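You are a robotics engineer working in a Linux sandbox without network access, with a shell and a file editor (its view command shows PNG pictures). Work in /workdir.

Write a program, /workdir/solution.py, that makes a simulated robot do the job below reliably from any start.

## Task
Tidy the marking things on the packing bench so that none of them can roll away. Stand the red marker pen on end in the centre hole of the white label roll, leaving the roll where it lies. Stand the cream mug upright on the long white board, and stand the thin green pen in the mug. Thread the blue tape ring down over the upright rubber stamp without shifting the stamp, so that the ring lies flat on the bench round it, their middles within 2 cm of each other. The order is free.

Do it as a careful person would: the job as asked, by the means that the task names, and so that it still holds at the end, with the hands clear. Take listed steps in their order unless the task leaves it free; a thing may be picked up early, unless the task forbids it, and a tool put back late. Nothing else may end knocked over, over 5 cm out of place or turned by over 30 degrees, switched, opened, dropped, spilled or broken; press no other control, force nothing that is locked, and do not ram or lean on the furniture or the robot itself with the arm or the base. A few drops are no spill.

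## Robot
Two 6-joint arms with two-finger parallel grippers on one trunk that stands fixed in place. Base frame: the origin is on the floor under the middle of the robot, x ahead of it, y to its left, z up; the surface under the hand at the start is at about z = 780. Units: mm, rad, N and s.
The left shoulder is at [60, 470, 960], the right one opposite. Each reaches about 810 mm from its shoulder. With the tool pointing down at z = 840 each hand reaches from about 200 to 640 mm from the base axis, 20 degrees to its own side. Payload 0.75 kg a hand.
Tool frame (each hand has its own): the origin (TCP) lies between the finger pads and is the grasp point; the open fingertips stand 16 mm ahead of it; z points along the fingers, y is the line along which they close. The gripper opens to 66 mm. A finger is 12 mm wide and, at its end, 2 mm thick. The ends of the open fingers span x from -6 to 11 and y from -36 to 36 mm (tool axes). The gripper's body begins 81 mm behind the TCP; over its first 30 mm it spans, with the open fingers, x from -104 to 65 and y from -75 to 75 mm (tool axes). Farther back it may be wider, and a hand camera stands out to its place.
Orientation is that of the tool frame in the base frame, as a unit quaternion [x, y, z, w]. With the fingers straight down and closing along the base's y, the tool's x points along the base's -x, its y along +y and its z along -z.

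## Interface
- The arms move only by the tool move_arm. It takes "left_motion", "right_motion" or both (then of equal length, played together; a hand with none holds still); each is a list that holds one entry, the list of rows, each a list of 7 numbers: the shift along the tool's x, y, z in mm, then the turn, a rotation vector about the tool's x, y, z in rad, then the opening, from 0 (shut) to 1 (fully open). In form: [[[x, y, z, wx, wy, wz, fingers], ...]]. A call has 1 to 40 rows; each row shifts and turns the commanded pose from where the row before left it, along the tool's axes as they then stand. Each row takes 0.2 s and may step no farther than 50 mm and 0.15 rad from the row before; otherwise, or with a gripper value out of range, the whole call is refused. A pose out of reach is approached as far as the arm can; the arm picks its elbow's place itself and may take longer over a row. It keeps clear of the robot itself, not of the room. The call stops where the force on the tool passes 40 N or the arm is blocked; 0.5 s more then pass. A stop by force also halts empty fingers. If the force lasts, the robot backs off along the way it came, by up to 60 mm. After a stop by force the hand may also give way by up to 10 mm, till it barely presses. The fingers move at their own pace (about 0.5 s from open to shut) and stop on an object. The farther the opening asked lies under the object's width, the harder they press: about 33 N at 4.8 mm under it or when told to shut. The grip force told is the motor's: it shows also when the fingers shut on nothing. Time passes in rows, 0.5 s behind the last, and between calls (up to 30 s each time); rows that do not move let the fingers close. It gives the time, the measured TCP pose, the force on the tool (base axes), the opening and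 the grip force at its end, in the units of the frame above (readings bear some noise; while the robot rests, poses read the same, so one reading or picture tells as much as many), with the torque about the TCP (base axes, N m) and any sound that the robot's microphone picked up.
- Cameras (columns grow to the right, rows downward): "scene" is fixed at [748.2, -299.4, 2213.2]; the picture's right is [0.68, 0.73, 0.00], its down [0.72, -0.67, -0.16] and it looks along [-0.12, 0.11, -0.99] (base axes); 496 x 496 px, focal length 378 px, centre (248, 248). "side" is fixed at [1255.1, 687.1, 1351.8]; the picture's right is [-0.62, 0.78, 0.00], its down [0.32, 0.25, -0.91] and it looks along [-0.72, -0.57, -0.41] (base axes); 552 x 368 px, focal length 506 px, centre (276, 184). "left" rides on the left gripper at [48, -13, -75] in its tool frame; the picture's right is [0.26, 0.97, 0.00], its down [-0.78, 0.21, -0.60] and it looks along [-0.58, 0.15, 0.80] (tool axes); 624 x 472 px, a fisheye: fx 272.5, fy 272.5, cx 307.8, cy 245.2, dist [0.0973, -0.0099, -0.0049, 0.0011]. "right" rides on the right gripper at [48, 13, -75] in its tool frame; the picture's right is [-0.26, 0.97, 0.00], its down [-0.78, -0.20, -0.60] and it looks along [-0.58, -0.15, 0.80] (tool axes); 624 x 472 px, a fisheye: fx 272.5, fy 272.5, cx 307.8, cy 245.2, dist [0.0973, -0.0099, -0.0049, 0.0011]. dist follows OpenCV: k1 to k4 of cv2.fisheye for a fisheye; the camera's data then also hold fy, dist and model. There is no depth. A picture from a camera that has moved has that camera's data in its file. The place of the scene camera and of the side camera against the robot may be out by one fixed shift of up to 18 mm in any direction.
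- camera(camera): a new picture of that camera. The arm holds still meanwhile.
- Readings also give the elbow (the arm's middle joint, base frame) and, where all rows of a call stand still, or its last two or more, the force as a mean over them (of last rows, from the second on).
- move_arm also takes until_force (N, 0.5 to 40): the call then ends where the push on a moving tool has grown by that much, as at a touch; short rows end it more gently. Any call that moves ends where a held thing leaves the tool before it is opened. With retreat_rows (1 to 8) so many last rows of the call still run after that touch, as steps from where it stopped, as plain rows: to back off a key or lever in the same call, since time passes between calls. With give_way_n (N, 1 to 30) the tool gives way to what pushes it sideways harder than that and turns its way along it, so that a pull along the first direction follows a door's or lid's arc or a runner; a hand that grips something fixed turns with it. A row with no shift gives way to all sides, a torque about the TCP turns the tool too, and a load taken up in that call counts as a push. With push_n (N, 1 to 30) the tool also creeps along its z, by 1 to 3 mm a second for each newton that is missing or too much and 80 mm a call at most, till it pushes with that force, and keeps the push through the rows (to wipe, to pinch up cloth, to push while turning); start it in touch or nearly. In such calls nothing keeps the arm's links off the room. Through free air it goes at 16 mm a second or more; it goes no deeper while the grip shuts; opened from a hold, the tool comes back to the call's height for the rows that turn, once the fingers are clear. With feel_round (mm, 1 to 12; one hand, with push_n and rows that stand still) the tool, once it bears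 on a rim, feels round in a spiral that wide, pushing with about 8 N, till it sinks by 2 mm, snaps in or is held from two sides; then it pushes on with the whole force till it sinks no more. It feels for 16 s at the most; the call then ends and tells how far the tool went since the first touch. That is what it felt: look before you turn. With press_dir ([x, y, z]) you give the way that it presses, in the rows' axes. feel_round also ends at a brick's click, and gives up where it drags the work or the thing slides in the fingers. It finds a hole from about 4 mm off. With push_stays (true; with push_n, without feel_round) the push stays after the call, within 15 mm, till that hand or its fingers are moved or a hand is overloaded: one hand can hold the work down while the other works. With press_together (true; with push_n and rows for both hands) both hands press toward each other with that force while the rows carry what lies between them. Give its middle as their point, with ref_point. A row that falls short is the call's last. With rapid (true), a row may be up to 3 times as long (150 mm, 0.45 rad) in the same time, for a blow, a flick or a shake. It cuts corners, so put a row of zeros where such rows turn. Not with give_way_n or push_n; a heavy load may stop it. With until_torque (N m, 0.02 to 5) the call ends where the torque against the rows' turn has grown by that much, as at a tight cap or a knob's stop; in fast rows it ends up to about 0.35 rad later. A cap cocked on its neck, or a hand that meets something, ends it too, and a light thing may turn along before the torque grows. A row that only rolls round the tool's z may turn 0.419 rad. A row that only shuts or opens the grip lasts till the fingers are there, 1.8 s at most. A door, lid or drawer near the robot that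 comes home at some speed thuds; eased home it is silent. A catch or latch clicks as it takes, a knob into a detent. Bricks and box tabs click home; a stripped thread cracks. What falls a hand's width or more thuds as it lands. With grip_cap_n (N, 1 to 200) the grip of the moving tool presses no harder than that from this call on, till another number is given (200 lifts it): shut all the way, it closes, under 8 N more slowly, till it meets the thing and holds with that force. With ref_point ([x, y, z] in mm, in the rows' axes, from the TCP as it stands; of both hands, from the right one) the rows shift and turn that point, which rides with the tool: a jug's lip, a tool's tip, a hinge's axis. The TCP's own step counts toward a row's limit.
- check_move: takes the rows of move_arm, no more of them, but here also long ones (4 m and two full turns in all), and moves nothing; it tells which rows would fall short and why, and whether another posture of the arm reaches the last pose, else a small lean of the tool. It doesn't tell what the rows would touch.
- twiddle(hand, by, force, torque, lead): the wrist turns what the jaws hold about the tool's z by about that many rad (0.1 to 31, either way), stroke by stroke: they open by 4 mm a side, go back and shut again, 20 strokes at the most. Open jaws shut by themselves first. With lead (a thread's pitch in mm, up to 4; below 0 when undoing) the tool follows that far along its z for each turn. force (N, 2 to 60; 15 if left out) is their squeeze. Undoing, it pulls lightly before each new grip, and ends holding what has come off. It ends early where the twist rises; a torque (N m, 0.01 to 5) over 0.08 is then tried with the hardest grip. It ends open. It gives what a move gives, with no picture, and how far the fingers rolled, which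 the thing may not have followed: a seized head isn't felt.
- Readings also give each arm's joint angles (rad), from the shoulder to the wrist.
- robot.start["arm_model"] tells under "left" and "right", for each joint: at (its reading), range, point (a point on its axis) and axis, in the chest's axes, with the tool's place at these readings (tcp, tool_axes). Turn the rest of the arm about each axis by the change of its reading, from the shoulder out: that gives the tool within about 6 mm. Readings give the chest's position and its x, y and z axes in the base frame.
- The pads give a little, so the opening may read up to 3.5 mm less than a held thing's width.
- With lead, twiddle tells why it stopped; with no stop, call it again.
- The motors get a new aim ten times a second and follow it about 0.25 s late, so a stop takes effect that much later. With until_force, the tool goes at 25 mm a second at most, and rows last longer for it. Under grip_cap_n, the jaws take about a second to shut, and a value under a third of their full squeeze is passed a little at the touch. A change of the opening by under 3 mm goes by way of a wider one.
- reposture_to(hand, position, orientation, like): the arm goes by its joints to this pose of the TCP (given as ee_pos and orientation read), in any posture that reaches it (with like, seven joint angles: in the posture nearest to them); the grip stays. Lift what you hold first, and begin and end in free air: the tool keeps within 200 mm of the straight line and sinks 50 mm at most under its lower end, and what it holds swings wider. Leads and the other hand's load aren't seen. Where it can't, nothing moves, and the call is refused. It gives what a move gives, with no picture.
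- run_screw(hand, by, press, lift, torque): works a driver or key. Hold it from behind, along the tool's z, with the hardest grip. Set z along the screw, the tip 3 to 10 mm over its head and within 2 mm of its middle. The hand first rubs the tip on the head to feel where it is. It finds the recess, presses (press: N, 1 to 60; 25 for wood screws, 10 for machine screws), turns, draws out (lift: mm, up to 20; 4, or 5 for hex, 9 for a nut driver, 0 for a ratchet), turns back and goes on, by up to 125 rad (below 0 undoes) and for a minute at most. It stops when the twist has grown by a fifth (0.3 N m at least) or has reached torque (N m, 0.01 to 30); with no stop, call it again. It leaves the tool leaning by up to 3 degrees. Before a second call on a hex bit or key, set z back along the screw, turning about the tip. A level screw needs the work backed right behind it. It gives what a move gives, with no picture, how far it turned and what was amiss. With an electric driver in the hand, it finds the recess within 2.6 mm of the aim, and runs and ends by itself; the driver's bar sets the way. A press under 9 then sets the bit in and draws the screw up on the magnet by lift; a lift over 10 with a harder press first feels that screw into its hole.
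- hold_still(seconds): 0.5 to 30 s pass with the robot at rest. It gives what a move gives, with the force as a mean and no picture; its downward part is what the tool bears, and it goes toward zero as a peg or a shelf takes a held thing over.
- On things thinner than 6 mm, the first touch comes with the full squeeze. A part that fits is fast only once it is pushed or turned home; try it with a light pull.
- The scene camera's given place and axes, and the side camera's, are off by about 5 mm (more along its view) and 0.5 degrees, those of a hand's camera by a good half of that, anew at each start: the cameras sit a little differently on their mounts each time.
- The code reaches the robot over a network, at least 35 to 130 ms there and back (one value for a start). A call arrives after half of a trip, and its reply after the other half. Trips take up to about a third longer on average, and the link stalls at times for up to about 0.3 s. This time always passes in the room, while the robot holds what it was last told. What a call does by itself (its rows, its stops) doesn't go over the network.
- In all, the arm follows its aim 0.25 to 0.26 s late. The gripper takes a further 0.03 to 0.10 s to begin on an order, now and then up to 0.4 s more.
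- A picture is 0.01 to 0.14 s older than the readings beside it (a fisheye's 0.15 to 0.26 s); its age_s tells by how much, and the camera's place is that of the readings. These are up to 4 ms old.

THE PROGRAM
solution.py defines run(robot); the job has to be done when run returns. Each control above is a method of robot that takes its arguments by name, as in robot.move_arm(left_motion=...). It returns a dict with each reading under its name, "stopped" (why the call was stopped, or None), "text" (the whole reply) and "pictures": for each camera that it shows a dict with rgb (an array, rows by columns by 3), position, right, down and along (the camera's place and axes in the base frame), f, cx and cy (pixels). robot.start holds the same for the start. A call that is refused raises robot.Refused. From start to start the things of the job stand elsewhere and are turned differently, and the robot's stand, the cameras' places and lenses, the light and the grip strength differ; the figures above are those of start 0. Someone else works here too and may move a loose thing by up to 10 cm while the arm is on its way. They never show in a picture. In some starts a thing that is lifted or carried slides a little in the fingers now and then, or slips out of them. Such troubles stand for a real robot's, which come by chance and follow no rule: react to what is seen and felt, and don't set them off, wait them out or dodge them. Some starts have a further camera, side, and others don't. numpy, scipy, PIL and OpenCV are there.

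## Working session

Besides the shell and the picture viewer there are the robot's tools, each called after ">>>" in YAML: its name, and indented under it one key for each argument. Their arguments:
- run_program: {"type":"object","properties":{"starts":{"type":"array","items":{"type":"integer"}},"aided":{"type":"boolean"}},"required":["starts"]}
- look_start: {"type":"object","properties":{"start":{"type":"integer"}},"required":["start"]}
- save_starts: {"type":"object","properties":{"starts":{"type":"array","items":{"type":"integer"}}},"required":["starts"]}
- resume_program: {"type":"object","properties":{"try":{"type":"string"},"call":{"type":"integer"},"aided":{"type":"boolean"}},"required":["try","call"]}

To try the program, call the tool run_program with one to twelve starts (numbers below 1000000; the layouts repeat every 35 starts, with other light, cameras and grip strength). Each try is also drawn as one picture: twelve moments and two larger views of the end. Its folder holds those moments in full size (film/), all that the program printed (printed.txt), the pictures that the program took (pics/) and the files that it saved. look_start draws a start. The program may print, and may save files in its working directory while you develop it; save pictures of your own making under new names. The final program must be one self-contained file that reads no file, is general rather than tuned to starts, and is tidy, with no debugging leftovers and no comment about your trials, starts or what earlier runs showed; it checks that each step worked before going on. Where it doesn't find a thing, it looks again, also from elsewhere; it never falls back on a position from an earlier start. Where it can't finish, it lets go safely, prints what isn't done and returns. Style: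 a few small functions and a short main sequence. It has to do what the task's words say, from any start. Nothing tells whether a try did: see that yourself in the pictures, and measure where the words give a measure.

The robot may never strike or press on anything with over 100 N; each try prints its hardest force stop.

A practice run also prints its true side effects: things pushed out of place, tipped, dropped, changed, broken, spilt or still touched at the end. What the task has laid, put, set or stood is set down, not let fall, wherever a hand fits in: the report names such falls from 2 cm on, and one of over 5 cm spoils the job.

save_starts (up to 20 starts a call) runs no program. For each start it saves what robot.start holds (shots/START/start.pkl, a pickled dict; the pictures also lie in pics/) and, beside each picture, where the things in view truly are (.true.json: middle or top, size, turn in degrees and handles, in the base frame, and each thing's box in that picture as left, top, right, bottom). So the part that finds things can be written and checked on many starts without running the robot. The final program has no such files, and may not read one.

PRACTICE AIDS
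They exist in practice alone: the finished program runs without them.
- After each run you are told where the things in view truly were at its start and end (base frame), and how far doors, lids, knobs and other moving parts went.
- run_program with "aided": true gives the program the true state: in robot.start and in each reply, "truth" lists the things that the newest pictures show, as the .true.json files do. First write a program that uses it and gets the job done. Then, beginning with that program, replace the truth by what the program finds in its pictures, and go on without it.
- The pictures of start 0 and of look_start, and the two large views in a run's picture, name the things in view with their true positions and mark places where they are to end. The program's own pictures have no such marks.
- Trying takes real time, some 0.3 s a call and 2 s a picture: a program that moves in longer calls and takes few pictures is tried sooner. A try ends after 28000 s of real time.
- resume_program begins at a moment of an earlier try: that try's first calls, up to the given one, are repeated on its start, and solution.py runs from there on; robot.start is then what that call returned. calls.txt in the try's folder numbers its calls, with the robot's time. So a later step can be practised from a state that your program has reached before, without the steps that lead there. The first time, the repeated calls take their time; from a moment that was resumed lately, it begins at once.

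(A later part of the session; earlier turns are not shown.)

```bash
cd /workdir; ls; wc -l src/*.py; ls runs | tail -20; cat dev/log.py; cat build.sh
```

```text
build.sh
dev
pics
runs
shots
solution.py
src
src_v1
src_v2
start0
view
  127 src/a_geom.py
  171 src/b_shapes.py
  179 src/c_view.py
  162 src/d_map.py
  101 src/e_arm.py
  134 src/f_plan.py
  115 src/g_cell.py
  199 src/h_work.py
 1188 total
007_start3
007_start4
007_start9
008_start10
008_start11
009_start0
009_start10
010_start10
010_start12
011_start17
011_start19
011_start2
011_start9
012_start9
013_start14
013_start19
013_start37
013_start5
013_start7
013_start9
"""log.py RUN [from to]: compact log showing only the things of the current job"""
import sys,re
L=open(f'/workdir/runs/{sys.argv[1]}/log.txt').read().split('\n')
a,b=(int(sys.argv[2]),int(sys.argv[3])) if len(sys.argv)>2 else (0,9999)
pair={'board':'mug','mug':'pen','stamp':'tape','roll':'marker'};cur=['mug','board'];n=0;out=[]
for l in L:
    m=re.match(r'#(\d+)',l)
    if m: n=int(m[1])
    m=re.search(r"LOOK\d+ \w+ \['(\w+)'\]",l)
    if m and '*' not in l:
        for t,o in pair.items():
            if o==m[1]: cur=[o,t]
    if not a<=n<=b: continue
    if 'LOOK' in l:
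        l,ms=l.split('MISSED');p=l.split(' | ');l=re.sub(r' [\d.]+s fing=',' f',p[0])+' '+'|'.join(x for x in p[1:] if x.split(' ')[0].strip('*') in cur)+('MISSED'+ms if ms.strip() else '')
    l=l.replace('<lambda>/','').replace('<genexpr>/','').replace('attempt/','').replace('is_done/','').replace('inspect/look_at/','insp/')
    l=re.sub(r'(p|F)=\[([^\]]*)\]',lambda m:m[1]+str([round(float(x)) for x in m[2].split(',')]).replace(' ',''),l)
    l=re.sub(r' gf=\S+| t=\S+| n=\d+','',l);l=re.sub(r' +',' ',l).replace('[ ','[').replace(' ]',']')
    l=re.sub(r'stopped in row (\d+).*passed its limit.*',r'STOP@\1',l)
    if l.startswith(' miss'): out[-1]+=l.split(']')[0]+']'
    else: out.append(l)
print('\n'.join(out))
#!/bin/bash
cd /workdir; cat src/[a-z]_*.py > solution.py; [ "$1" = final ] || cat dev/tail.py >> solution.py; python3 -c "import ast;ast.parse(open('/workdir/solution.py').read())"; wc -l solution.py
```

```bash
cd /workdir; cat src/a_geom.py src/b_shapes.py src/c_view.py
```

```text
"""Tidy the packing bench: mug on the board, pen in the mug, tape round the stamp, marker in the roll.

The things are found by fitting their outlines to the pictures. One Kalman filter holds their poses
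together with the errors of the arms and cameras, so that every look also calibrates the robot.
Poses are 4 x 4 matrices; lengths are in mm and angles in rad.
"""
import copy
from collections import namedtuple
from contextlib import suppress

import cv2
import numpy as np
from numpy.linalg import inv, norm
from scipy.ndimage import maximum_filter1d, uniform_filter1d
from scipy.spatial.transform import Rotation

BENCH_Z = 780.0
X, Y, Z = np.eye(3)


class Trouble(Exception):
    """A step did not work out."""


# ---------------------------------------------------------------- geometry

def unit(v):
    return v / (norm(v, axis=-1, keepdims=True) + 1e-12)


def dot(a, b):
    return np.sum(a * b, axis=-1)


def ramp(value, zero, one):
    return np.clip((value - zero) / (one - zero), 0, 1)


def frame(position=(0, 0, 0), axes=np.eye(3)):
    """A pose, or a stack of poses, from positions and rotation matrices."""
    position = np.asarray(position, float)
    pose = np.zeros(np.broadcast_shapes(position.shape[:-1], axes.shape[:-2]) + (4, 4))
    pose[..., :3, :3], pose[..., :3, 3], pose[..., 3, 3] = axes, position, 1
    return pose


def turn(axis, angle):
    vectors = np.asarray(angle, float)[..., None] * axis
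    return frame(axes=Rotation.from_rotvec(vectors.reshape(-1, 3)).as_matrix().reshape(vectors.shape + (3,)))


def twist(step):
    return frame(step[..., :3], Rotation.from_rotvec(step[..., 3:6]).as_matrix())


def step_between(a, b):
    """The shift and rotation vector that lead from pose a to pose b, in the axes of a."""
    change = inv(a) @ b
    return np.r_[change[:3, 3], Rotation.from_matrix(change[:3, :3]).as_rotvec()]


def apart(a, b):
    """How far two poses are apart, counting a turn by the way that it makes at 50 mm."""
    return norm(step_between(a, b) * [1, 1, 1, 50, 50, 50])


def apply(pose, points):
    return np.atleast_2d(points) @ np.swapaxes(pose[..., :3, :3], -1, -2) + pose[..., None, :3, 3]


def raised(pose, height):
    return frame(np.multiply.outer(height, Z)) @ pose


def around(count):
    return np.arange(count) * 2 * np.pi / count


def circle(radius, z, count):
    return np.c_[radius * np.cos(around(count)), radius * np.sin(around(count)), np.full(count, z)]


def grid(*values):
    return np.stack(np.meshgrid(*values, indexing="ij"), -1).reshape(-1, len(values)).astype(float)


# ---------------------------------------------------------------- the arm's build

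UPPER_ARM, FOREARM, WRIST_TO_TCP, ELBOW_OFFSET = 305.85, 300.0, 199.8, 0.1958
# The joints' working ranges, which leave out a straight elbow and a straight wrist.
JOINT_LOW = np.array([-1.6, -1.2, 0.53, -3.0, 0.17, -3.0])
JOINT_HIGH = np.array([1.6, 1.2, 2.8, 3.0, 2.15, 3.0])
FULL_OPENING = 66.0
FINGERS_DOWN = turn(Y, np.pi)
# Cross-sections of a finger from tip to root: z, then the span in x and in y (counted from its pad).
FINGER = np.array([[15, -1.5, 7.5, 0, 2.5], [-43, -23, 22.5, 4, 23], [-53, -27, 29, 6, 27],
                   [-61, -24, 20, 7, 27], [-81, -24, 20, 7, 27]], float)


def forward(shoulder, q):
    """The tool's pose at the joint angles q, and how far each joint lifts the TCP per rad."""
    base, upper, fore, roll, pitch, spin = turn(np.array([Z, Y, Y, Z, Y, Z]), q + [0, ELBOW_OFFSET, q[1], 0, 0, 0])
    elbow = shoulder + (base @ upper)[:3, 2] * UPPER_ARM
    wrist = frame(elbow) @ base @ fore @ frame(Z * FOREARM) @ roll
    tool = wrist @ pitch @ spin @ frame(Z * WRIST_TO_TCP)
    axes = [Z, base[:3, 1], base[:3, 1], wrist[:3, 2], wrist[:3, 1], tool[:3, 2]]
    pivots = [shoulder, shoulder, elbow] + 3 * [wrist[:3, 3]]
    return tool, np.cross(axes, tool[:3, 3] - pivots)[:, 2]


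def inverse(shoulder, pose):
    """The joint angles, elbow up, for a pose or a stack of poses; out of reach the arm is stretched towards it."""
    wrist = pose[..., :3, 3] - pose[..., :3, 2] * WRIST_TO_TCP - shoulder
    span = np.clip(norm(wrist, axis=-1), 50, UPPER_ARM + FOREARM - 2.5)
    swing, slope = np.arctan2(wrist[..., 1], wrist[..., 0]), np.arccos(unit(wrist)[..., 2])
    upper = slope - np.arccos((UPPER_ARM ** 2 + span ** 2 - FOREARM ** 2) / (2 * UPPER_ARM * span)) - ELBOW_OFFSET
    fore = slope + np.arccos((FOREARM ** 2 + span ** 2 - UPPER_ARM ** 2) / (2 * FOREARM * span))
    rest = turn(Y, -np.nan_to_num(fore)) @ turn(Z, -swing) @ pose
    return np.stack([swing, upper, fore - upper, np.arctan2(rest[..., 1, 2], rest[..., 0, 2]),
                     np.arccos(np.clip(rest[..., 2, 2], -1, 1)), np.arctan2(rest[..., 2, 1], -rest[..., 2, 0])], -1)


def finger_corners(sections, width, side):
    return np.array([[(x, side * (y + width / 2), z) for x in (x0, x1) for y in (y0, y1)]
                     for z, x0, x1, y0, y1 in sections])


# ---------------------------------------------------------------- the things' shapes

# Colour weights that give a higher value inside an edge than outside it, and whether that holds only against the bench.
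LIGHT, RED, BLUE, OLIVE = np.array([[1, -0.2, 0, 1], [0.8, -0.8, 0, 1], [0, -1, 1, 1], [1.3, -0.1, -1.2, 1]])
BROWN, DARK = np.array([[0.8, 0, -0.8, 0], [-0.5, -0.5, 0, 0]])
FINGER_LINES = [((-2.5, 0.1, 11.5), (-12, 2.7, -14), (-1, -1, 0)), ((7.6, 3.5, 12), (13.5, 12.5, -14), (1, 1, 0)),
                ((0, 0, 14.4), (6, 0, 14.6), (0, -1, 0))]


def edge(points, tangents, outward, colour):
    """Rows of edge points: position, tangent, outward direction and colour weights."""
    return np.hstack([*np.broadcast_arrays(points, tangents, outward), np.tile(colour, (len(points), 1))])


def ring(radius, z, colour, count=48):
    spokes = circle(1, 0, count)
    return edge(circle(radius, z, count), np.cross(Z, spokes), spokes, colour)


def rim(eye, radius, z, up, colour, count=48, rounding=0.0):
    """The part of a cylinder's upper (up = 1) or lower (up = -1) edge that lies on its outline."""
    rows = ring(radius, z, colour, count)
    on_outline = (dot(rows[:, 6:9], eye - rows[:, :3]) > 0) != (up * (eye[2] - z) > 0)
    rows[:, 8] = up
    normals = unit(np.cross(rows[:, 3:6], eye - rows[:, :3]))
    rows[:, :3] += rounding * (normals * np.sign(dot(normals, rows[:, 6:9]))[:, None] - rows[:, 6:9])
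    return rows[on_outline]


def band(eye, radius, z, up, colour):
    """The visible part of a change of colour round a rod."""
    rows = ring(radius, z, colour, 20)
    facing = dot(rows[:, 6:9], unit(eye - rows[:, :3])) > 0.3
    rows[:, 6:9] = up * Z
    return rows[facing]


def flanks(eye, line, radius, colour):
    """Both sides of a round bar that follows a line of points."""
    tangents = unit(np.gradient(line, axis=0))
    to_eye = eye - line - tangents * dot(eye - line, tangents)[:, None]
    lean = np.minimum(radius / (norm(to_eye, axis=1, keepdims=True) + 1e-9), 1)
    sides = [unit(to_eye) * lean + side * np.cross(tangents, unit(to_eye)) * np.sqrt(1 - lean ** 2) for side in (1, -1)]
    return np.vstack([edge(line + radius * out, tangents, out, colour)[lean[:, 0] < 0.8] for out in sides])


def shaft(eye, radius, low, high, colour):
    return flanks(eye, np.linspace(low * Z, high * Z, 2 + int(high - low) // 5), radius, colour)


def dome(eye, radius, z, colour):
    """The outline of the upper part of a ball."""
    towards, lean = unit(eye - z * Z), radius / norm(eye - z * Z)
    across = unit(np.cross(towards, Z + 1e-3 * X))
    spokes = circle(1, 0, 32) @ [across, np.cross(towards, across), towards]
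    normals = spokes * np.sqrt(max(1 - lean ** 2, 0)) + towards * lean
    return edge(z * Z + radius * normals, np.cross(towards, spokes), normals, colour)[normals[:, 2] > -0.3]


def block(eye, half_x, half_y, low, high, colour):
    """The level edges of a box that lie on its outline."""
    rows = []
    for out, depth, length in ((X, half_x, half_y), (-X, half_x, half_y), (Y, half_y, half_x), (-Y, half_y, half_x)):
        tangent, (z, up) = np.cross(Z, out), (low, -Z) if out @ eye > depth else (high, Z)
        line = np.linspace(-0.85, 0.85, int(2 * length ** 0.5))[:, None] * length * tangent
        rows.append(edge(out * depth + z * Z + line, tangent, out + up, colour))
    return np.vstack(rows)


def drum(eye, radius, low, high, colour):
    return np.vstack([rim(eye, radius, low, -1, colour), rim(eye, radius, high, 1, colour),
                      shaft(eye, radius, low + 4, high - 4, colour)])


def finger_edges(width):
    """The straight edges that outline both fingers near their tips."""
    rows = []
    for start, end, out in FINGER_LINES:
        for side in ([1, 1, 1], [1, -1, 1]):
            line = (np.linspace(start, end, 10) + Y * width / 2) * side
            rows.append(edge(line, unit(line[1] - line[0]), np.multiply(out, side), DARK))
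    return np.vstack(rows)


def tube(inner, outer, low, high):
    """A solid round the z axis, as the function that gives the signed distance of points from it."""
    def distance(p):
        radius = np.hypot(p[..., 0], p[..., 1])
        across = np.maximum(radius - outer, inner - radius) if inner else radius - outer
        return beyond(across, np.maximum(low - p[..., 2], p[..., 2] - high))
    return distance


def box(low, high):
    return lambda p: beyond(*(np.maximum(low[i] - p[..., i], p[..., i] - high[i]) for i in range(3)))


def handle(p):
    """The signed distance of points from the mug's handle."""
    from_loop = 31 * (np.hypot((p[..., 0] - 39) / 33, (p[..., 2] - 54) / 29) - 1)
    return beyond(np.hypot(from_loop, p[..., 1]) - 5.5, 39 - p[..., 0])


def beyond(*gaps):
    return np.sqrt(sum(np.maximum(gap, 0) ** 2 for gap in gaps)) + np.minimum(np.maximum.reduce(gaps), 0)


def halo(radius, low, high):
    """Points just outside the outline of a standing cylinder that is seen from its +x side."""
    points = circle(radius, high, 12)
    points[points[:, 0] > 1, 2] = low
    return points


# outline: eye position -> edge rows. solids: for clearance and for what hides what.
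# colours: (colour, points on the thing) for the search. border: points that show the bench, with x towards the eye.
# rest: how it lies on the bench. turns: in how many headings it is sought. symmetry: its order about z.
# berth: at this distance from the first of its coloured points there is mostly bench.
Shape = namedtuple("Shape", "outline solids colours border rest turns symmetry berth")
HANDLE = np.array([[39 + 33 * np.cos(a), 0, 54 + 29 * np.sin(a)] for a in np.linspace(-1.2, 1.2, 13)])
SHAPES = {
    "tape": Shape(
        lambda eye: [drum(eye, 56, 0, 25, BLUE), ring(41.1, 25, BROWN), ring(37.8, 25, DARK, 24)],
        [tube(38, 56, 0, 25)], [("blue", circle(49, 25, 16))], halo(66, 0, 25), frame(), 24, 72, 45),
    "roll": Shape(
        lambda eye: [drum(eye, 43.1, 0, 42.3, LIGHT), ring(14.4, 42.3, BROWN, 24), ring(12.2, 42.3, DARK, 24)],
        [tube(12.4, 43, 0, 42)], [("pale", circle(31, 42, 12)), ("shade", [[0, 0, 42]])],
        halo(53, 0, 42), frame(), 1, 72, 75),
    "stamp": Shape(
        lambda eye: [dome(eye, 16, 61.3, LIGHT), block(eye, 30.9, 15.2, 4.3, 16, LIGHT)],
        [box((-31, -16, 0), (31, 16, 18)), tube(0, 10, 18, 48), lambda p: norm(p - 61.3 * Z, axis=-1) - 16],
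        [("wood", [[0, 0, 62], [0, 0, 35]]), ("wood", grid([-23, 0, 23], [-7, 7], [15]))],
        np.r_[halo(42, 0, 62), grid([0], [-36, 36], [62])], frame(), 12, 2, 55),
    "marker": Shape(
        lambda eye: [shaft(eye, 8.6, -55, 17, LIGHT), shaft(eye, 8.9, 26, 60, RED), shaft(eye, 8.5, -66, -60, RED),
                     rim(eye, 8.2, -67.5, -1, RED, 20), rim(eye, 6, 67.5, 1, RED, 10),
                     band(eye, 8.6, -58.7, 1, RED), band(eye, 8.6, 19.7, -1, DARK)],
        [tube(0, 9, -67.5, 67.5)],
        [("red", grid([0], [0], [45, 32, 58])), ("pale", grid([0], [0], [-48, -35, -20, -5, 10]))],
        np.r_[grid([0], [-17, 17], [-55, -25, 5, 35, 60]), grid([0], [0], [-82, 82])],
        frame(8.8 * Z) @ turn(Y, np.pi / 2), 72, 1, 30),
    "mug": Shape(
        lambda eye: [rim(eye, 39, 0, -1, LIGHT, rounding=4), shaft(eye, 39, 8, 90, LIGHT), rim(eye, 39, 95, 1, LIGHT, rounding=1.8),
                     ring(35, 94, DARK, 24 * (eye[2] > 180)), flanks(eye, HANDLE, 5.5, LIGHT)],
        [tube(35, 39, 0, 95), tube(0, 39, 0, 7), handle],
        [("cream", np.r_[circle(36, 94, 12), HANDLE[3:12]]), ("thing", np.r_[circle(22, 94, 4), circle(28, 10, 8)])],
        halo(50, 0, 95), frame(), 6, 1, 100),
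    "board": Shape(
        lambda eye: [block(eye, 70.8, 185.3, 0, 15.5, LIGHT)],
        [box((-71, -186, 0), (71, 186, 16))], [("pale", grid([0, -55, 55], [0, -170, -85, 85, 170], [16]))],
        np.r_[grid([-92, 92], np.linspace(-170, 170, 7), [8]), grid([-50, 0, 50], [-208, 208], [8])], frame(), 48, 2, 170),
    "pen": Shape(
        lambda eye: [shaft(eye, 5, -57, 52, OLIVE), shaft(eye, 1.8, -68, -64, OLIVE), rim(eye, 1.6, -70.3, -1, OLIVE, 8),
                     band(eye, 5, 20, -1, DARK), shaft(eye, 3.2, 57, 58, OLIVE)],
        [tube(0, 5.5, -71, 71)],
        [("black", grid([0], [0], [38, 27, 49])), ("olive", grid([0], [0], [-55, -44, -33, -22, -2, 7, 16]))],
        np.r_[grid([0], [-14, 14], [-55, -30, -5, 20, 45]), grid([0], [0], [-84, 84])],
        frame(5 * Z) @ turn(Y, np.pi / 2), 72, 1, 18),
}


def distance_to(name, pose, points):
    local = apply(inv(pose), points)
    return np.minimum.reduce([solid(local) for solid in SHAPES[name].solids])


def hull(name):
    """Points that span a thing."""
    return np.vstack(SHAPES[name].outline(np.array([-300, 0, -300])) + SHAPES[name].outline(np.array([300, 0, 300])))[:, :3]


# ---------------------------------------------------------------- seeing

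Fit = namedtuple("Fit", "pose information pull quality good surprise")
SCATTER = np.random.default_rng(0).normal(0, 1.4, (2500, 6))


def sample(image, pixels):
    """The image's values at pixel positions in an array of any shape; zero outside the image."""
    flat = pixels.reshape(-1, 2).astype(np.float32)
    rows = np.resize(flat, (len(flat) // 1024 + 1, 1024, 2))
    values = cv2.remap(image, rows, None, cv2.INTER_LINEAR).reshape((-1,) + image.shape[2:])
    return values[:len(flat)].reshape(pixels.shape[:-1] + image.shape[2:])


def camera_pose(picture):
    axes = np.transpose([picture["right"], picture["down"], picture["along"]])
    return frame(picture["position"], Rotation.from_matrix(axes).as_matrix())


def colour_maps(rgb):
    """How well each pixel fits each colour, judged against the green of the bench around it."""
    r, g, b = np.moveaxis(cv2.GaussianBlur(rgb, (0, 0), 0.5), 2, 0)
    top = np.maximum.reduce([r, g, b]) + 20
    teal = ((g + b) / 2 - r) / top
    green = ((teal > 0.15) & (b < g + 5) & (b > 0.55 * g)).astype(np.float32) + 1e-4
    usual_teal, usual_g, usual_b = (cv2.blur(v * green, (41, 41)) / cv2.blur(green, (41, 41)) for v in (teal, g, b))
    light = np.average(g, weights=green)
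    blue, red = ramp((b - g) / top, 0.06, 0.18), ramp((r - g) / top, 0.25, 0.4)
    bench = ramp(teal / np.maximum(usual_teal, 0.15), 0.4, 0.75) * (1 - blue)
    warm = ramp((r - g) / top, 0.05, 0.11) * ramp((r - b) / top, 0.18, 0.28)
    plain = (1 - bench) * (1 - blue) * (1 - red)
    dull = ramp(teal / np.maximum(usual_teal, 0.15), 0.85, 0.55) * ramp(b / (usual_b + 1), 1.2, 0.95) * (1 - warm)
    maps = dict(bench=bench, thing=plain, blue=blue, red=red, wood=warm * (1 - red),
                pale=plain * (1 - warm) * ramp(r / light, 0.65, 0.9), cream=plain * ramp(r / light, 0.5, 0.8),
                shade=(1 - bench) * ramp(b / light, 0.9, 0.65), olive=dull * ramp((g - r) / top, 0.03, 0.15),
                black=dull * ramp(g / (usual_g + 1), 0.9, 0.55))
    return {name: value.astype(np.float32) for name, value in maps.items()}


class View:
    """One picture, with the camera's pose as it was read and the part that the fingers leave free."""

    def __init__(self, camera, picture):
        self.camera, self.picture = camera, picture
        self.rgb = picture["rgb"].astype(np.float32)
        self.colours = colour_maps(self.rgb)
        self.read_pose = camera_pose(picture)
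        self.free = np.ones(self.rgb.shape[:2], np.float32)

    def project(self, points):
        """The pixels of points given in the camera's frame."""
        picture, radius = self.picture, np.hypot(points[..., 0], points[..., 1]) + 1e-9
        angle = np.minimum(np.arctan2(radius, points[..., 2]), 1.5)
        if picture.get("model") == "fisheye":
            spread = angle * np.polyval([*picture["dist"][::-1], 1], angle ** 2)
        else:
            spread = np.tan(angle)
        focal = [picture["f"], picture.get("fy", picture["f"])]
        return points[..., :2] * (spread / radius)[..., None] * focal + [picture["cx"] - 0.5, picture["cy"] - 0.5]

    def hide_fingers(self, tool, width):
        """Mask the fingers, given the tool's pose in the camera's frame, and the fisheye's dark corners."""
        rows, columns = np.indices(self.free.shape)
        lens_edge = self.project(np.array([np.tan(1.08), 0, 1]))[0] - self.picture["cx"]
        self.free[np.hypot(columns - self.picture["cx"], rows - self.picture["cy"]) > lens_edge] = 0
        sections = np.vstack([np.linspace(a, b, 5) for a, b in zip(FINGER, FINGER[1:])])
        for side in (1, -1):
            pixels = self.project(apply(tool, finger_corners(sections, width, side))).astype(np.int32)
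            for pair in zip(pixels, pixels[1:]):
                cv2.fillConvexPoly(self.free, cv2.convexHull(np.vstack(pair)), 0)
        self.free = cv2.erode(self.free, np.ones((9, 9)))

    def agreement(self, colour, points, hidden=0.6):
        pixels = self.project(points)
        free = sample(self.free, pixels)
        return np.mean(free * sample(self.colours[colour], pixels) + (1 - free) * hidden, axis=-1)

    def likeness(self, name, poses):
        """How well the colours fit the thing at each of these poses in the camera's frame, from 0 to 1."""
        shape, eyes = SHAPES[name], inv(poses)[..., :3, 3]
        facing = poses if name == "board" else poses @ turn(Z, np.arctan2(eyes[..., 1], eyes[..., 0]))
        inside = [self.agreement(colour, apply(poses, points)) for colour, points in shape.colours]
        border = self.agreement("bench", apply(facing, shape.border))
        return np.prod(0.1 + 0.9 * np.array(inside), axis=0) * border ** (4 if name == "pen" else 1.5)

    def merit(self, name, fit):
        return fit.quality * self.likeness(name, fit.pose)

    def search(self, name, camera):
        """The few poses on the bench at which the colours fit the thing best."""
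        shape, to_camera = SHAPES[name], inv(camera)
        colour, points = shape.colours[0]
        key, pitch = apply(shape.rest, points)[0], 3 + shape.berth ** 2 / 2000
        spots = grid(np.arange(170, 1000, pitch), np.arange(-700, 750, pitch), [BENCH_Z + key[2]])
        spots = spots[unit(camera[:3, 3] - spots)[:, 2] > 0.3]
        spots = spots[self.agreement(colour, apply(to_camera, spots)[:, None], hidden=0) > 0.5]
        spots = spots[self.agreement("bench", apply(to_camera, spots[:, None] + circle(shape.berth, -key[2] / 2, 12))) > 0.35]
        if not len(spots):
            return []
        poses = np.array([frame(spots) @ heading @ frame(-key) for heading in turn(Z, around(shape.turns))])
        poses = np.vstack([row[self.agreement(colour, apply(to_camera @ row @ shape.rest, points)) > 0.55] for row in poses])
        scores = np.r_[self.likeness(name, to_camera @ poses @ shape.rest)] if len(poses) else np.zeros(1)
        found = []
        while len(found) < 12 and scores.max() > 0.02:
            best = poses[scores.argmax()]
            scores[norm(poses[..., :3, 3] - best[:3, 3], axis=-1) < 15 + shape.berth / 4] = 0
            nearby = np.vstack(frame(grid(*2 * [pitch * np.arange(-2, 3) / 2], [0]))[:, None] @ best @ turn(Z, around(72)) @ shape.rest)
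            rows = np.vstack(shape.outline((inv(best @ shape.rest) @ camera)[:3, 3]))
            fits = self.likeness(name, to_camera @ nearby) * (0.1 + self.clarity(to_camera @ nearby, rows)) ** 2
            found.append((fits.max(), nearby[fits.argmax()]))
        return [pose for score, pose in sorted(found, key=lambda entry: -entry[0])[:3] if score > 0.02]

    def contrast(self, inner, outer, rows, on_bench):
        """The strength of the rows' edges between pairs of pixels; against other grounds than the bench any change counts."""
        change = sample(self.rgb, inner) - sample(self.rgb, outer)
        strength = np.where(on_bench | (rows[..., 12] == 0), dot(change, rows[..., 9:12]), 0.7 * norm(change, axis=-1))
        return strength * (sample(self.free, inner) * sample(self.free, outer) > 0.99)

    def clarity(self, poses, rows):
        """How much of an outline shows roughly at each of these poses."""
        margin = rows[:, 6:9] * (2 + 0.003 * norm(poses[0, :3, 3]))
        inner, outer = (self.project(apply(poses, rows[:, :3] + side * margin)) for side in (-1, 1))
        return ramp(self.contrast(inner, outer, rows, sample(self.colours["bench"], outer) > 0.5), 5, 40).mean(axis=1)

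    def match(self, pose, rows, reach):
        """Seek each edge point along its normal.

        Gives the offsets in pixels, their slopes by a twist and by the bloom of bright things into dark ones,
        which points were found, and which should have been.
        """
        points = rows[:, :3]
        pixels = self.project(apply(pose, points))
        slopes = np.stack([self.project(apply(pose, points + 0.01 * axis)) - pixels for axis in (X, Y, Z)], -1) * 100
        normals = unit(dot(slopes, rows[:, None, 3:6]))[:, ::-1] * [1, -1]
        normals *= np.sign(dot(normals, dot(slopes, rows[:, None, 6:9])))[:, None]
        steps = np.arange(-reach - 1.5, reach + 1.6, 0.5)
        line = pixels[:, None] + normals[:, None] * steps[:, None]
        on_bench = sample(self.colours["bench"], line[:, -1]) > 0.5
        drops = self.contrast(line[:, :-4], line[:, 4:], rows[:, None], on_bench[:, None])
        before, here, after = drops[:, :-2], drops[:, 1:-1], drops[:, 2:]
        peaks = np.where((here >= before) & (here > after), here, 0)
        best = np.arange(len(rows)), np.argmax(peaks * np.exp(-0.5 * (steps[3:-3] / reach) ** 2), axis=1)
        fine = (after - before)[best] / (2 * np.abs(2 * here - before - after)[best] + 1e-6)
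        pull, bloom = np.einsum("ij,ijk->ik", normals, slopes), np.round(rows[:, 9:12].sum(axis=1))
        plain = on_bench | (rows[:, 12] == 0)
        return (steps[3:-3][best[1]] + 0.5 * np.clip(fine, -1, 1), np.c_[pull, np.cross(points, pull), bloom * plain],
                peaks[best] > 12, plain)

    def fit(self, outline, expected, covariance, start):
        """Fit an outline to the picture's edges, drawn towards the expected pose by its covariance."""
        pose, prior, bloom = start, inv(covariance), 0.0
        scale = self.picture["f"] / norm(pose[:3, 3])
        for reach in np.maximum(min(9 * scale, 16) * np.array([1, 1, 0.7, 0.45, 0.3, 0, 0]), 2.5):
            rows, share = outline(pose)
            if share < 0.2:
                return Fit(pose, None, None, 0.0, False, np.inf)
            offsets, slopes, found, plain = self.match(pose, rows, reach)
            misses = offsets - bloom * slopes[:, 6]
            weights = found * min(scale, 1) * (5 / reach) ** 2 / (1 + (3 * misses / reach) ** 2) ** 2
            information = slopes.T @ (weights[:, None] * slopes) + np.diag([0] * 6 + [8.0])
            pull = slopes.T @ (weights * offsets) + np.r_[prior @ step_between(pose, expected), 0]
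            step = np.linalg.solve(information + np.pad(prior, (0, 1)), pull)
            pose, bloom = pose @ twist(step), step[6]
        information = information[:6, :6] - np.outer(information[6, :6], information[6, :6]) / information[6, 6]
        hits = found & (np.abs(offsets - slopes @ step) < 0.9 + 0.25 * norm(slopes[:, :3], axis=1))
        change = step_between(expected, pose)
        quality = np.average(hits, weights=1.0 + (hits | plain))
        return Fit(pose, information, prior @ change, quality, quality > 0.72 - 0.15 * share, np.sqrt(change @ prior @ change))

    def best_fit(self, outline, expected, covariance):
        """Fit from the expected pose and, unless that is convincing, from the most promising poses round it."""
        fits = [self.fit(outline, expected, covariance, expected)]
        if fits[0].information is not None and fits[0].quality < 0.92:
            starts = expected @ twist(SCATTER @ np.linalg.cholesky(covariance).T)
            promise = self.clarity(starts, outline(expected)[0])
            fits += [self.fit(outline, expected, covariance, start) for start in starts[np.argsort(-promise)[:3]]]
        return max(fits, key=lambda fit: fit.quality - 0.015 * fit.surprise)
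```

```bash
cd /workdir; cat src/d_map.py src/e_arm.py
```

```text
# ---------------------------------------------------------------- knowing where everything is

# Expected errors of an arm: camera mount, joint zeros, sag, joint play, shoulder place, and a rest that drifts as it moves.
MOUNT, ZEROS, SAG, PLAY, STAND, DRIFT = (slice(*span) for span in ((0, 6), (6, 12), (12, 18), (18, 24), (24, 27), (27, 33)))
ARM_ERRORS = np.r_[[2.5] * 3, [0.005] * 3, 0.02, 0.015, 0.02, 0.05, 0.04, 0.04, [3e-5] * 6,
                   0.003, 0.001, 0.002, 0.006, 0.003, 0.006, [1.5] * 3, [0.9] * 3, [0.005] * 3]
SCENE_ERRORS = np.r_[12, 12, 15, [0.01] * 3]
ANYWHERE = (30, 30, 0.3, 0.003, 0.003, 0.15)
IN_HAND = (2, 2, 2, 0.04, 0.04, 0.04)
SLID = (7, 7, 7, 0.15, 0.15, 0.15)
AT_GOAL = (7, 7, 2, 0.05, 0.05, 0.15)
SURPRISE = 5.5


class Map:
    """A Kalman filter over the things' poses and the errors of the arms and the cameras."""

    def __init__(self, arms):
        errors = {"scene": SCENE_ERRORS, **{hand: ARM_ERRORS for hand in arms}, **{name: np.ones(6) for name in SHAPES}}
        ends = np.cumsum([len(block) for block in errors.values()])
        self.index = {name: np.arange(end - len(errors[name]), end) for name, end in zip(errors, ends)}
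        self.state = np.zeros(ends[-1])
        self.covariance = np.diag(np.concatenate(list(errors.values())) ** 2)
        self.arms, self.anchors, self.holder = arms, {}, {}
        self.last_pose = {hand: arm.pose for hand, arm in arms.items()}

    def correction(self, hand, q, state=None):
        """The true tool pose in the frame of the tool as it is read at the joint angles q."""
        arm, errors = self.arms[hand], (self.state if state is None else state)[self.index[hand]]
        read, lifts = forward(arm.shoulder, q)
        true, _ = forward(arm.shoulder + errors[STAND], q + errors[ZEROS] + errors[SAG] * lifts + errors[PLAY] * arm.play)
        return inv(read) @ true @ twist(errors[DRIFT])

    def tool(self, hand, state=None):
        return self.arms[hand].pose @ self.correction(hand, self.arms[hand].q, state)

    def camera(self, view, state=None):
        mount = twist((self.state if state is None else state)[self.index[view.camera][MOUNT]])
        if view.camera not in self.arms:
            return view.read_pose @ mount
        return self.tool(view.camera, state) @ self.arms[view.camera].mount @ mount

    def pose(self, name, state=None):
        pose = self.anchors[name] @ twist((self.state if state is None else state)[self.index[name]])
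        return self.tool(self.holder[name], state) @ pose if name in self.holder else pose

    def resting(self, *but):
        """The poses of the known things that no hand holds."""
        return {name: self.pose(name) for name in self.anchors if name not in self.holder and name not in but}

    def loosen(self, index, keep, covariance):
        """Keep only a share of what is known of some states."""
        self.state[index] *= keep
        self.covariance[index] *= keep
        self.covariance[:, index] *= keep
        self.covariance[np.ix_(index, index)] += (1 - keep ** 2) * covariance

    def drift(self, hand):
        """Forget the arm's unexplained errors by as much as it has moved since its last picture."""
        way = norm(step_between(self.last_pose[hand], self.arms[hand].pose) * [1, 1, 1, 200, 200, 200])
        self.loosen(self.index[hand][DRIFT], np.exp(-way / 400), np.diag(ARM_ERRORS[DRIFT] ** 2))
        self.last_pose[hand] = self.arms[hand].pose

    def assume(self, name, pose, errors, hand=None):
        """Start afresh with a thing at this pose, with errors along and about the base's axes; in a hand it turns about the TCP."""
        self.holder.pop(name, None)
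        self.anchors[name], axes = pose, np.kron(np.eye(2), pose[:3, :3])
        if hand:
            self.anchors[name], self.holder[name] = inv(self.tool(hand)) @ pose, hand
            axes[3:, :3] = np.cross(inv(self.anchors[name])[:3, 3], pose[:3, :3])
        self.loosen(self.index[name], 0, axes.T @ np.diag(np.square(errors)) @ axes)

    def forget(self, name):
        self.anchors.pop(name, None)
        self.holder.pop(name, None)

    def expect(self, view, name, state):
        """A thing's pose in the camera's frame (with no name, the tool's), its slopes by the state, and its covariance."""
        def seen(state):
            return inv(self.camera(view, state)) @ (self.pose(name, state) if name else self.tool(view.camera, state))
        pose, slopes = seen(state), np.zeros((6, len(state)))
        for i in np.r_[self.index[view.camera], self.index.get(name, slice(0))]:
            slopes[:, i] = step_between(pose, seen(state + 1e-7 * (np.arange(len(state)) == i))) * 1e7
        model_error = np.r_[[0.2 + 0.0015 * norm(pose[:3, 3])] * 3, [0.008] * 3]
        return pose, slopes, slopes @ self.covariance @ slopes.T + np.diag(model_error ** 2)

    def update(self, view, name, fit):
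        state = self.state
        for _ in range(2):
            pose, slopes, covariance = self.expect(view, name, state)
            gain = self.covariance @ slopes.T @ inv(np.eye(6) + fit.information @ covariance)
            miss = step_between(fit.pose, pose) + slopes @ (self.state - state)
            state = self.state + gain @ (fit.pull - fit.information @ miss)
        self.covariance -= gain @ fit.information @ slopes @ self.covariance
        self.state, self.covariance = state, (self.covariance + self.covariance.T) / 2

    def outline(self, view, name):
        """A function that gives, for a pose, the thing's edge rows that nothing hides, and their share of all."""
        things = {other: inv(self.camera(view)) @ self.pose(other) for other in self.anchors if other != "board"}

        def visible_edges(pose):
            rows = np.vstack(SHAPES[name].outline(inv(pose)[:3, 3]))
            points = apply(pose, rows[:, :3])
            visible = sample(view.free, view.project(points)) > 0.99
            for other, place in {**things, name: pose}.items():
                near = visible & (norm(np.cross(unit(points), place[:3, 3]), axis=1) < 120)
                depths = np.clip(norm(place[:3, 3]) + np.arange(-105, 80, 3), 0, norm(points[near], axis=1)[:, None] - 3)
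                gaps = distance_to(other, place, unit(points[near])[:, None] * depths[..., None]).min(axis=1)
                visible[near] = gaps > (-1 if other == name else 1)
            return rows[visible], visible.mean()
        return visible_edges

    def fit(self, view, name):
        expected, _, covariance = self.expect(view, name, self.state)
        return view.best_fit(self.outline(view, name), expected, covariance)

    def track(self, view, name, rival=None):
        """Confirm a thing near where it is expected, unless a rival fit is clearly better, and learn from it."""
        fit = self.fit(view, name)
        beaten = rival and rival.quality > fit.quality and view.merit(name, rival) > 1.1 * view.merit(name, fit)
        confirmed = fit.good and fit.surprise < SURPRISE and not beaten
        if confirmed:
            self.update(view, name, fit)
        return confirmed

    def find(self, view, name):
        """Seek a thing anywhere on the bench; if it has moved, start afresh with it."""
        finds = []
        for pose in view.search(name, self.camera(view)):
            trial = copy.copy(self)
            trial.state, trial.covariance, trial.anchors = self.state.copy(), self.covariance.copy(), dict(self.anchors)
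            trial.assume(name, pose, ANYWHERE)
            fit = trial.fit(view, name)
            room = clearance(apply(self.camera(view) @ fit.pose, hull(name)), self.resting(name), FURNITURE[1:])
            if fit.good and view.merit(name, fit) > 0.18 and room > -3:
                finds.append((fit, trial))
        fit, trial = max(finds, key=lambda find: view.merit(name, find[0]), default=(None, None))
        if name in self.anchors and self.track(view, name, fit):
            return True
        if fit:
            self.state, self.covariance, self.anchors = trial.state, trial.covariance, trial.anchors
            self.update(view, name, fit)
        return bool(fit)

    def observe(self, view, name, sought):
        """Whether a thing shows in the picture; a held one may have slid in the fingers since the last."""
        if name not in self.holder:
            return self.find(view, name) if sought else name in self.anchors and self.track(view, name)
        for errors in (IN_HAND, SLID):
            self.assume(name, self.pose(name), errors, self.holder[name])
            if view.camera == self.holder[name] and self.track(view, name):
                return True
        return False

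    def calibrate_mount(self, view, width):
        """Learn from the fingers' outline where the hand's camera really sits."""
        expected, _, covariance = self.expect(view, None, self.state)
        fit = view.fit(lambda pose: (finger_edges(width), 1.0), expected, covariance, expected)
        if fit.good:
            self.update(view, None, fit)


# ---------------------------------------------------------------- moving an arm

# Friction keeps a joint this far behind its command, and farther by the second value per mm of its lever.
FRICTION, LEVER_FRICTION = np.array([[1.5, 5, 4.5, 1, 1.5, 1], [0, 0.024, 0, 0, 0, 0]]) * 1e-3
ROW_SHIFT, ROW_TURN, MOST_ROWS = 45.0, 0.14, 40
# With the elbow bent less than this, friction alone can read as a force that stops a move.
STRETCHED = 1.25


def arched(shoulder, path):
    """The path of joint angles, raised so that in the stretched arm shoulder and elbow first both lift, then both lower.

    Their friction then cancels in the force reading; turning against each other, they would trip the force stop.
    """
    path, far = path.copy(), np.flatnonzero(maximum_filter1d(path[:, 2] < STRETCHED, 3))
    if len(far) > 2:
        knots = far[0], (far[0] + far[-1]) // 2, far[-1]
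        corners = np.transpose([path[far[0]], path[far].min(axis=0), path[far[-1]]])
        for i in range(far[0] + 1, far[-1]):
            tool = forward(shoulder, path[i])[0]
            path[i, 1:3] = np.minimum(path[i], [np.interp(i, knots, joint) for joint in corners])[1:3]
            wrist = forward(shoulder, path[i])[0] @ frame(-WRIST_TO_TCP * Z)
            path[i] = inverse(shoulder, frame(wrist[:3, 3], tool[:3, :3]) @ frame(WRIST_TO_TCP * Z))
    return np.unwrap(path, axis=0)


class Arm:
    """One arm: its readings, and moves along joint paths with the joints' friction made up for."""

    def __init__(self, robot, hand):
        model, chest = robot.start["arm_model"][hand], np.array(robot.start["chest position"])
        tool = frame(chest + model["tcp"], Rotation.from_matrix(np.transpose(model["tool_axes"])).as_matrix())
        self.robot, self.hand, self.shoulder = robot, hand, chest + model["point"][1]
        self.mount = inv(tool) @ camera_pose(robot.start["pictures"][hand])
        self.pose, self.width, self.opening = tool, robot.start[hand + "_grip_width"], FULL_OPENING
        self.q = self.command = inverse(self.shoulder, tool)
        self.play, self.push, self.offset = np.zeros((3, 6))

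    def note(self, pose):
        """Take in a new reading of the tool's pose."""
        q = inverse(self.shoulder, pose)
        self.pose, self.q, self.play = pose, q, np.clip(self.play + (q - self.q) / 0.01, -1, 1)

    def rows(self, commands):
        poses = [forward(self.shoulder, q)[0] for q in commands]
        return np.array([step_between(a, b) for a, b in zip(poses, poses[1:])])

    def send(self, rows):
        """Play rows of steps at the present opening; returns why they were stopped, if they were."""
        rows = np.c_[rows, np.full(len(rows), self.opening / FULL_OPENING)].tolist()
        for first in range(0, len(rows), MOST_ROWS):
            reply = self.robot.move_arm(**{self.hand + "_motion": [rows[first:first + MOST_ROWS]]})
            self.note(frame(reply[self.hand + "_ee_pos"], Rotation.from_quat(reply[self.hand + "_orientation"]).as_matrix()))
            self.width = reply[self.hand + "_grip_width"]
            if reply["stopped"] or "out of reach" in reply["text"]:
                self.command = self.q
                return reply["stopped"] or "came to the end of its reach"
        return None

    def lead(self, q, change):
        """How far the command has to be ahead of joints that are changing in this way."""
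        if q[2] < STRETCHED:
            change[1:3] = change[1:3].sum()
        self.push = np.clip(self.push + change / 0.002, -1, 1)
        return self.push * (FRICTION + LEVER_FRICTION * np.abs(forward(self.shoulder, q)[1]))

    def drive(self, path, pace):
        """Pass through these joint angles, easing in and out; returns why the arm was stopped, if it was."""
        path = np.clip(arched(self.shoulder, np.vstack([self.q, path]))[1:], JOINT_LOW, JOINT_HIGH)
        commands = [self.command]
        for before, q in zip([self.q, *path], path):
            lead = self.lead(q, q - before)
            commands += [before + lead + self.offset, q + lead + self.offset]
        sizes = norm(self.rows(commands).reshape(-1, 2, 3), axis=2) / [ROW_SHIFT, ROW_TURN]
        way = np.r_[0, np.cumsum(sizes.max(axis=1))] / pace
        count = int(way[-1]) + 3
        speeds = np.minimum(np.minimum(np.arange(count), np.arange(count)[::-1]) * 0.45 + 0.3, 1)
        marks = np.r_[0, np.cumsum(speeds) / speeds.sum(), 1] * way[-1]
        self.command = commands[-1]
        stopped = self.send(self.rows(np.transpose([np.interp(marks, way, joint) for joint in np.transpose(commands)])))
        if not stopped:
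            self.offset = np.clip(self.command - lead - self.q, -0.06, 0.06)
        return stopped

    def follow(self, path, pace):
        """Drive along a path to its end, going on after stops that the stretched arm's friction explains."""
        for _ in range(4):
            stopped = self.drive(path, pace)
            if not stopped:
                return
            if "force" not in stopped or self.q[2] > STRETCHED:
                break
            path = path[norm(np.subtract(path, self.q), axis=1).argmin():]
        raise Trouble(f"the {self.hand} arm {stopped}")

    def grip(self, opening):
        self.opening = opening
        if self.send(np.zeros((2, 6))):
            self.send(np.zeros((2, 6)))
```

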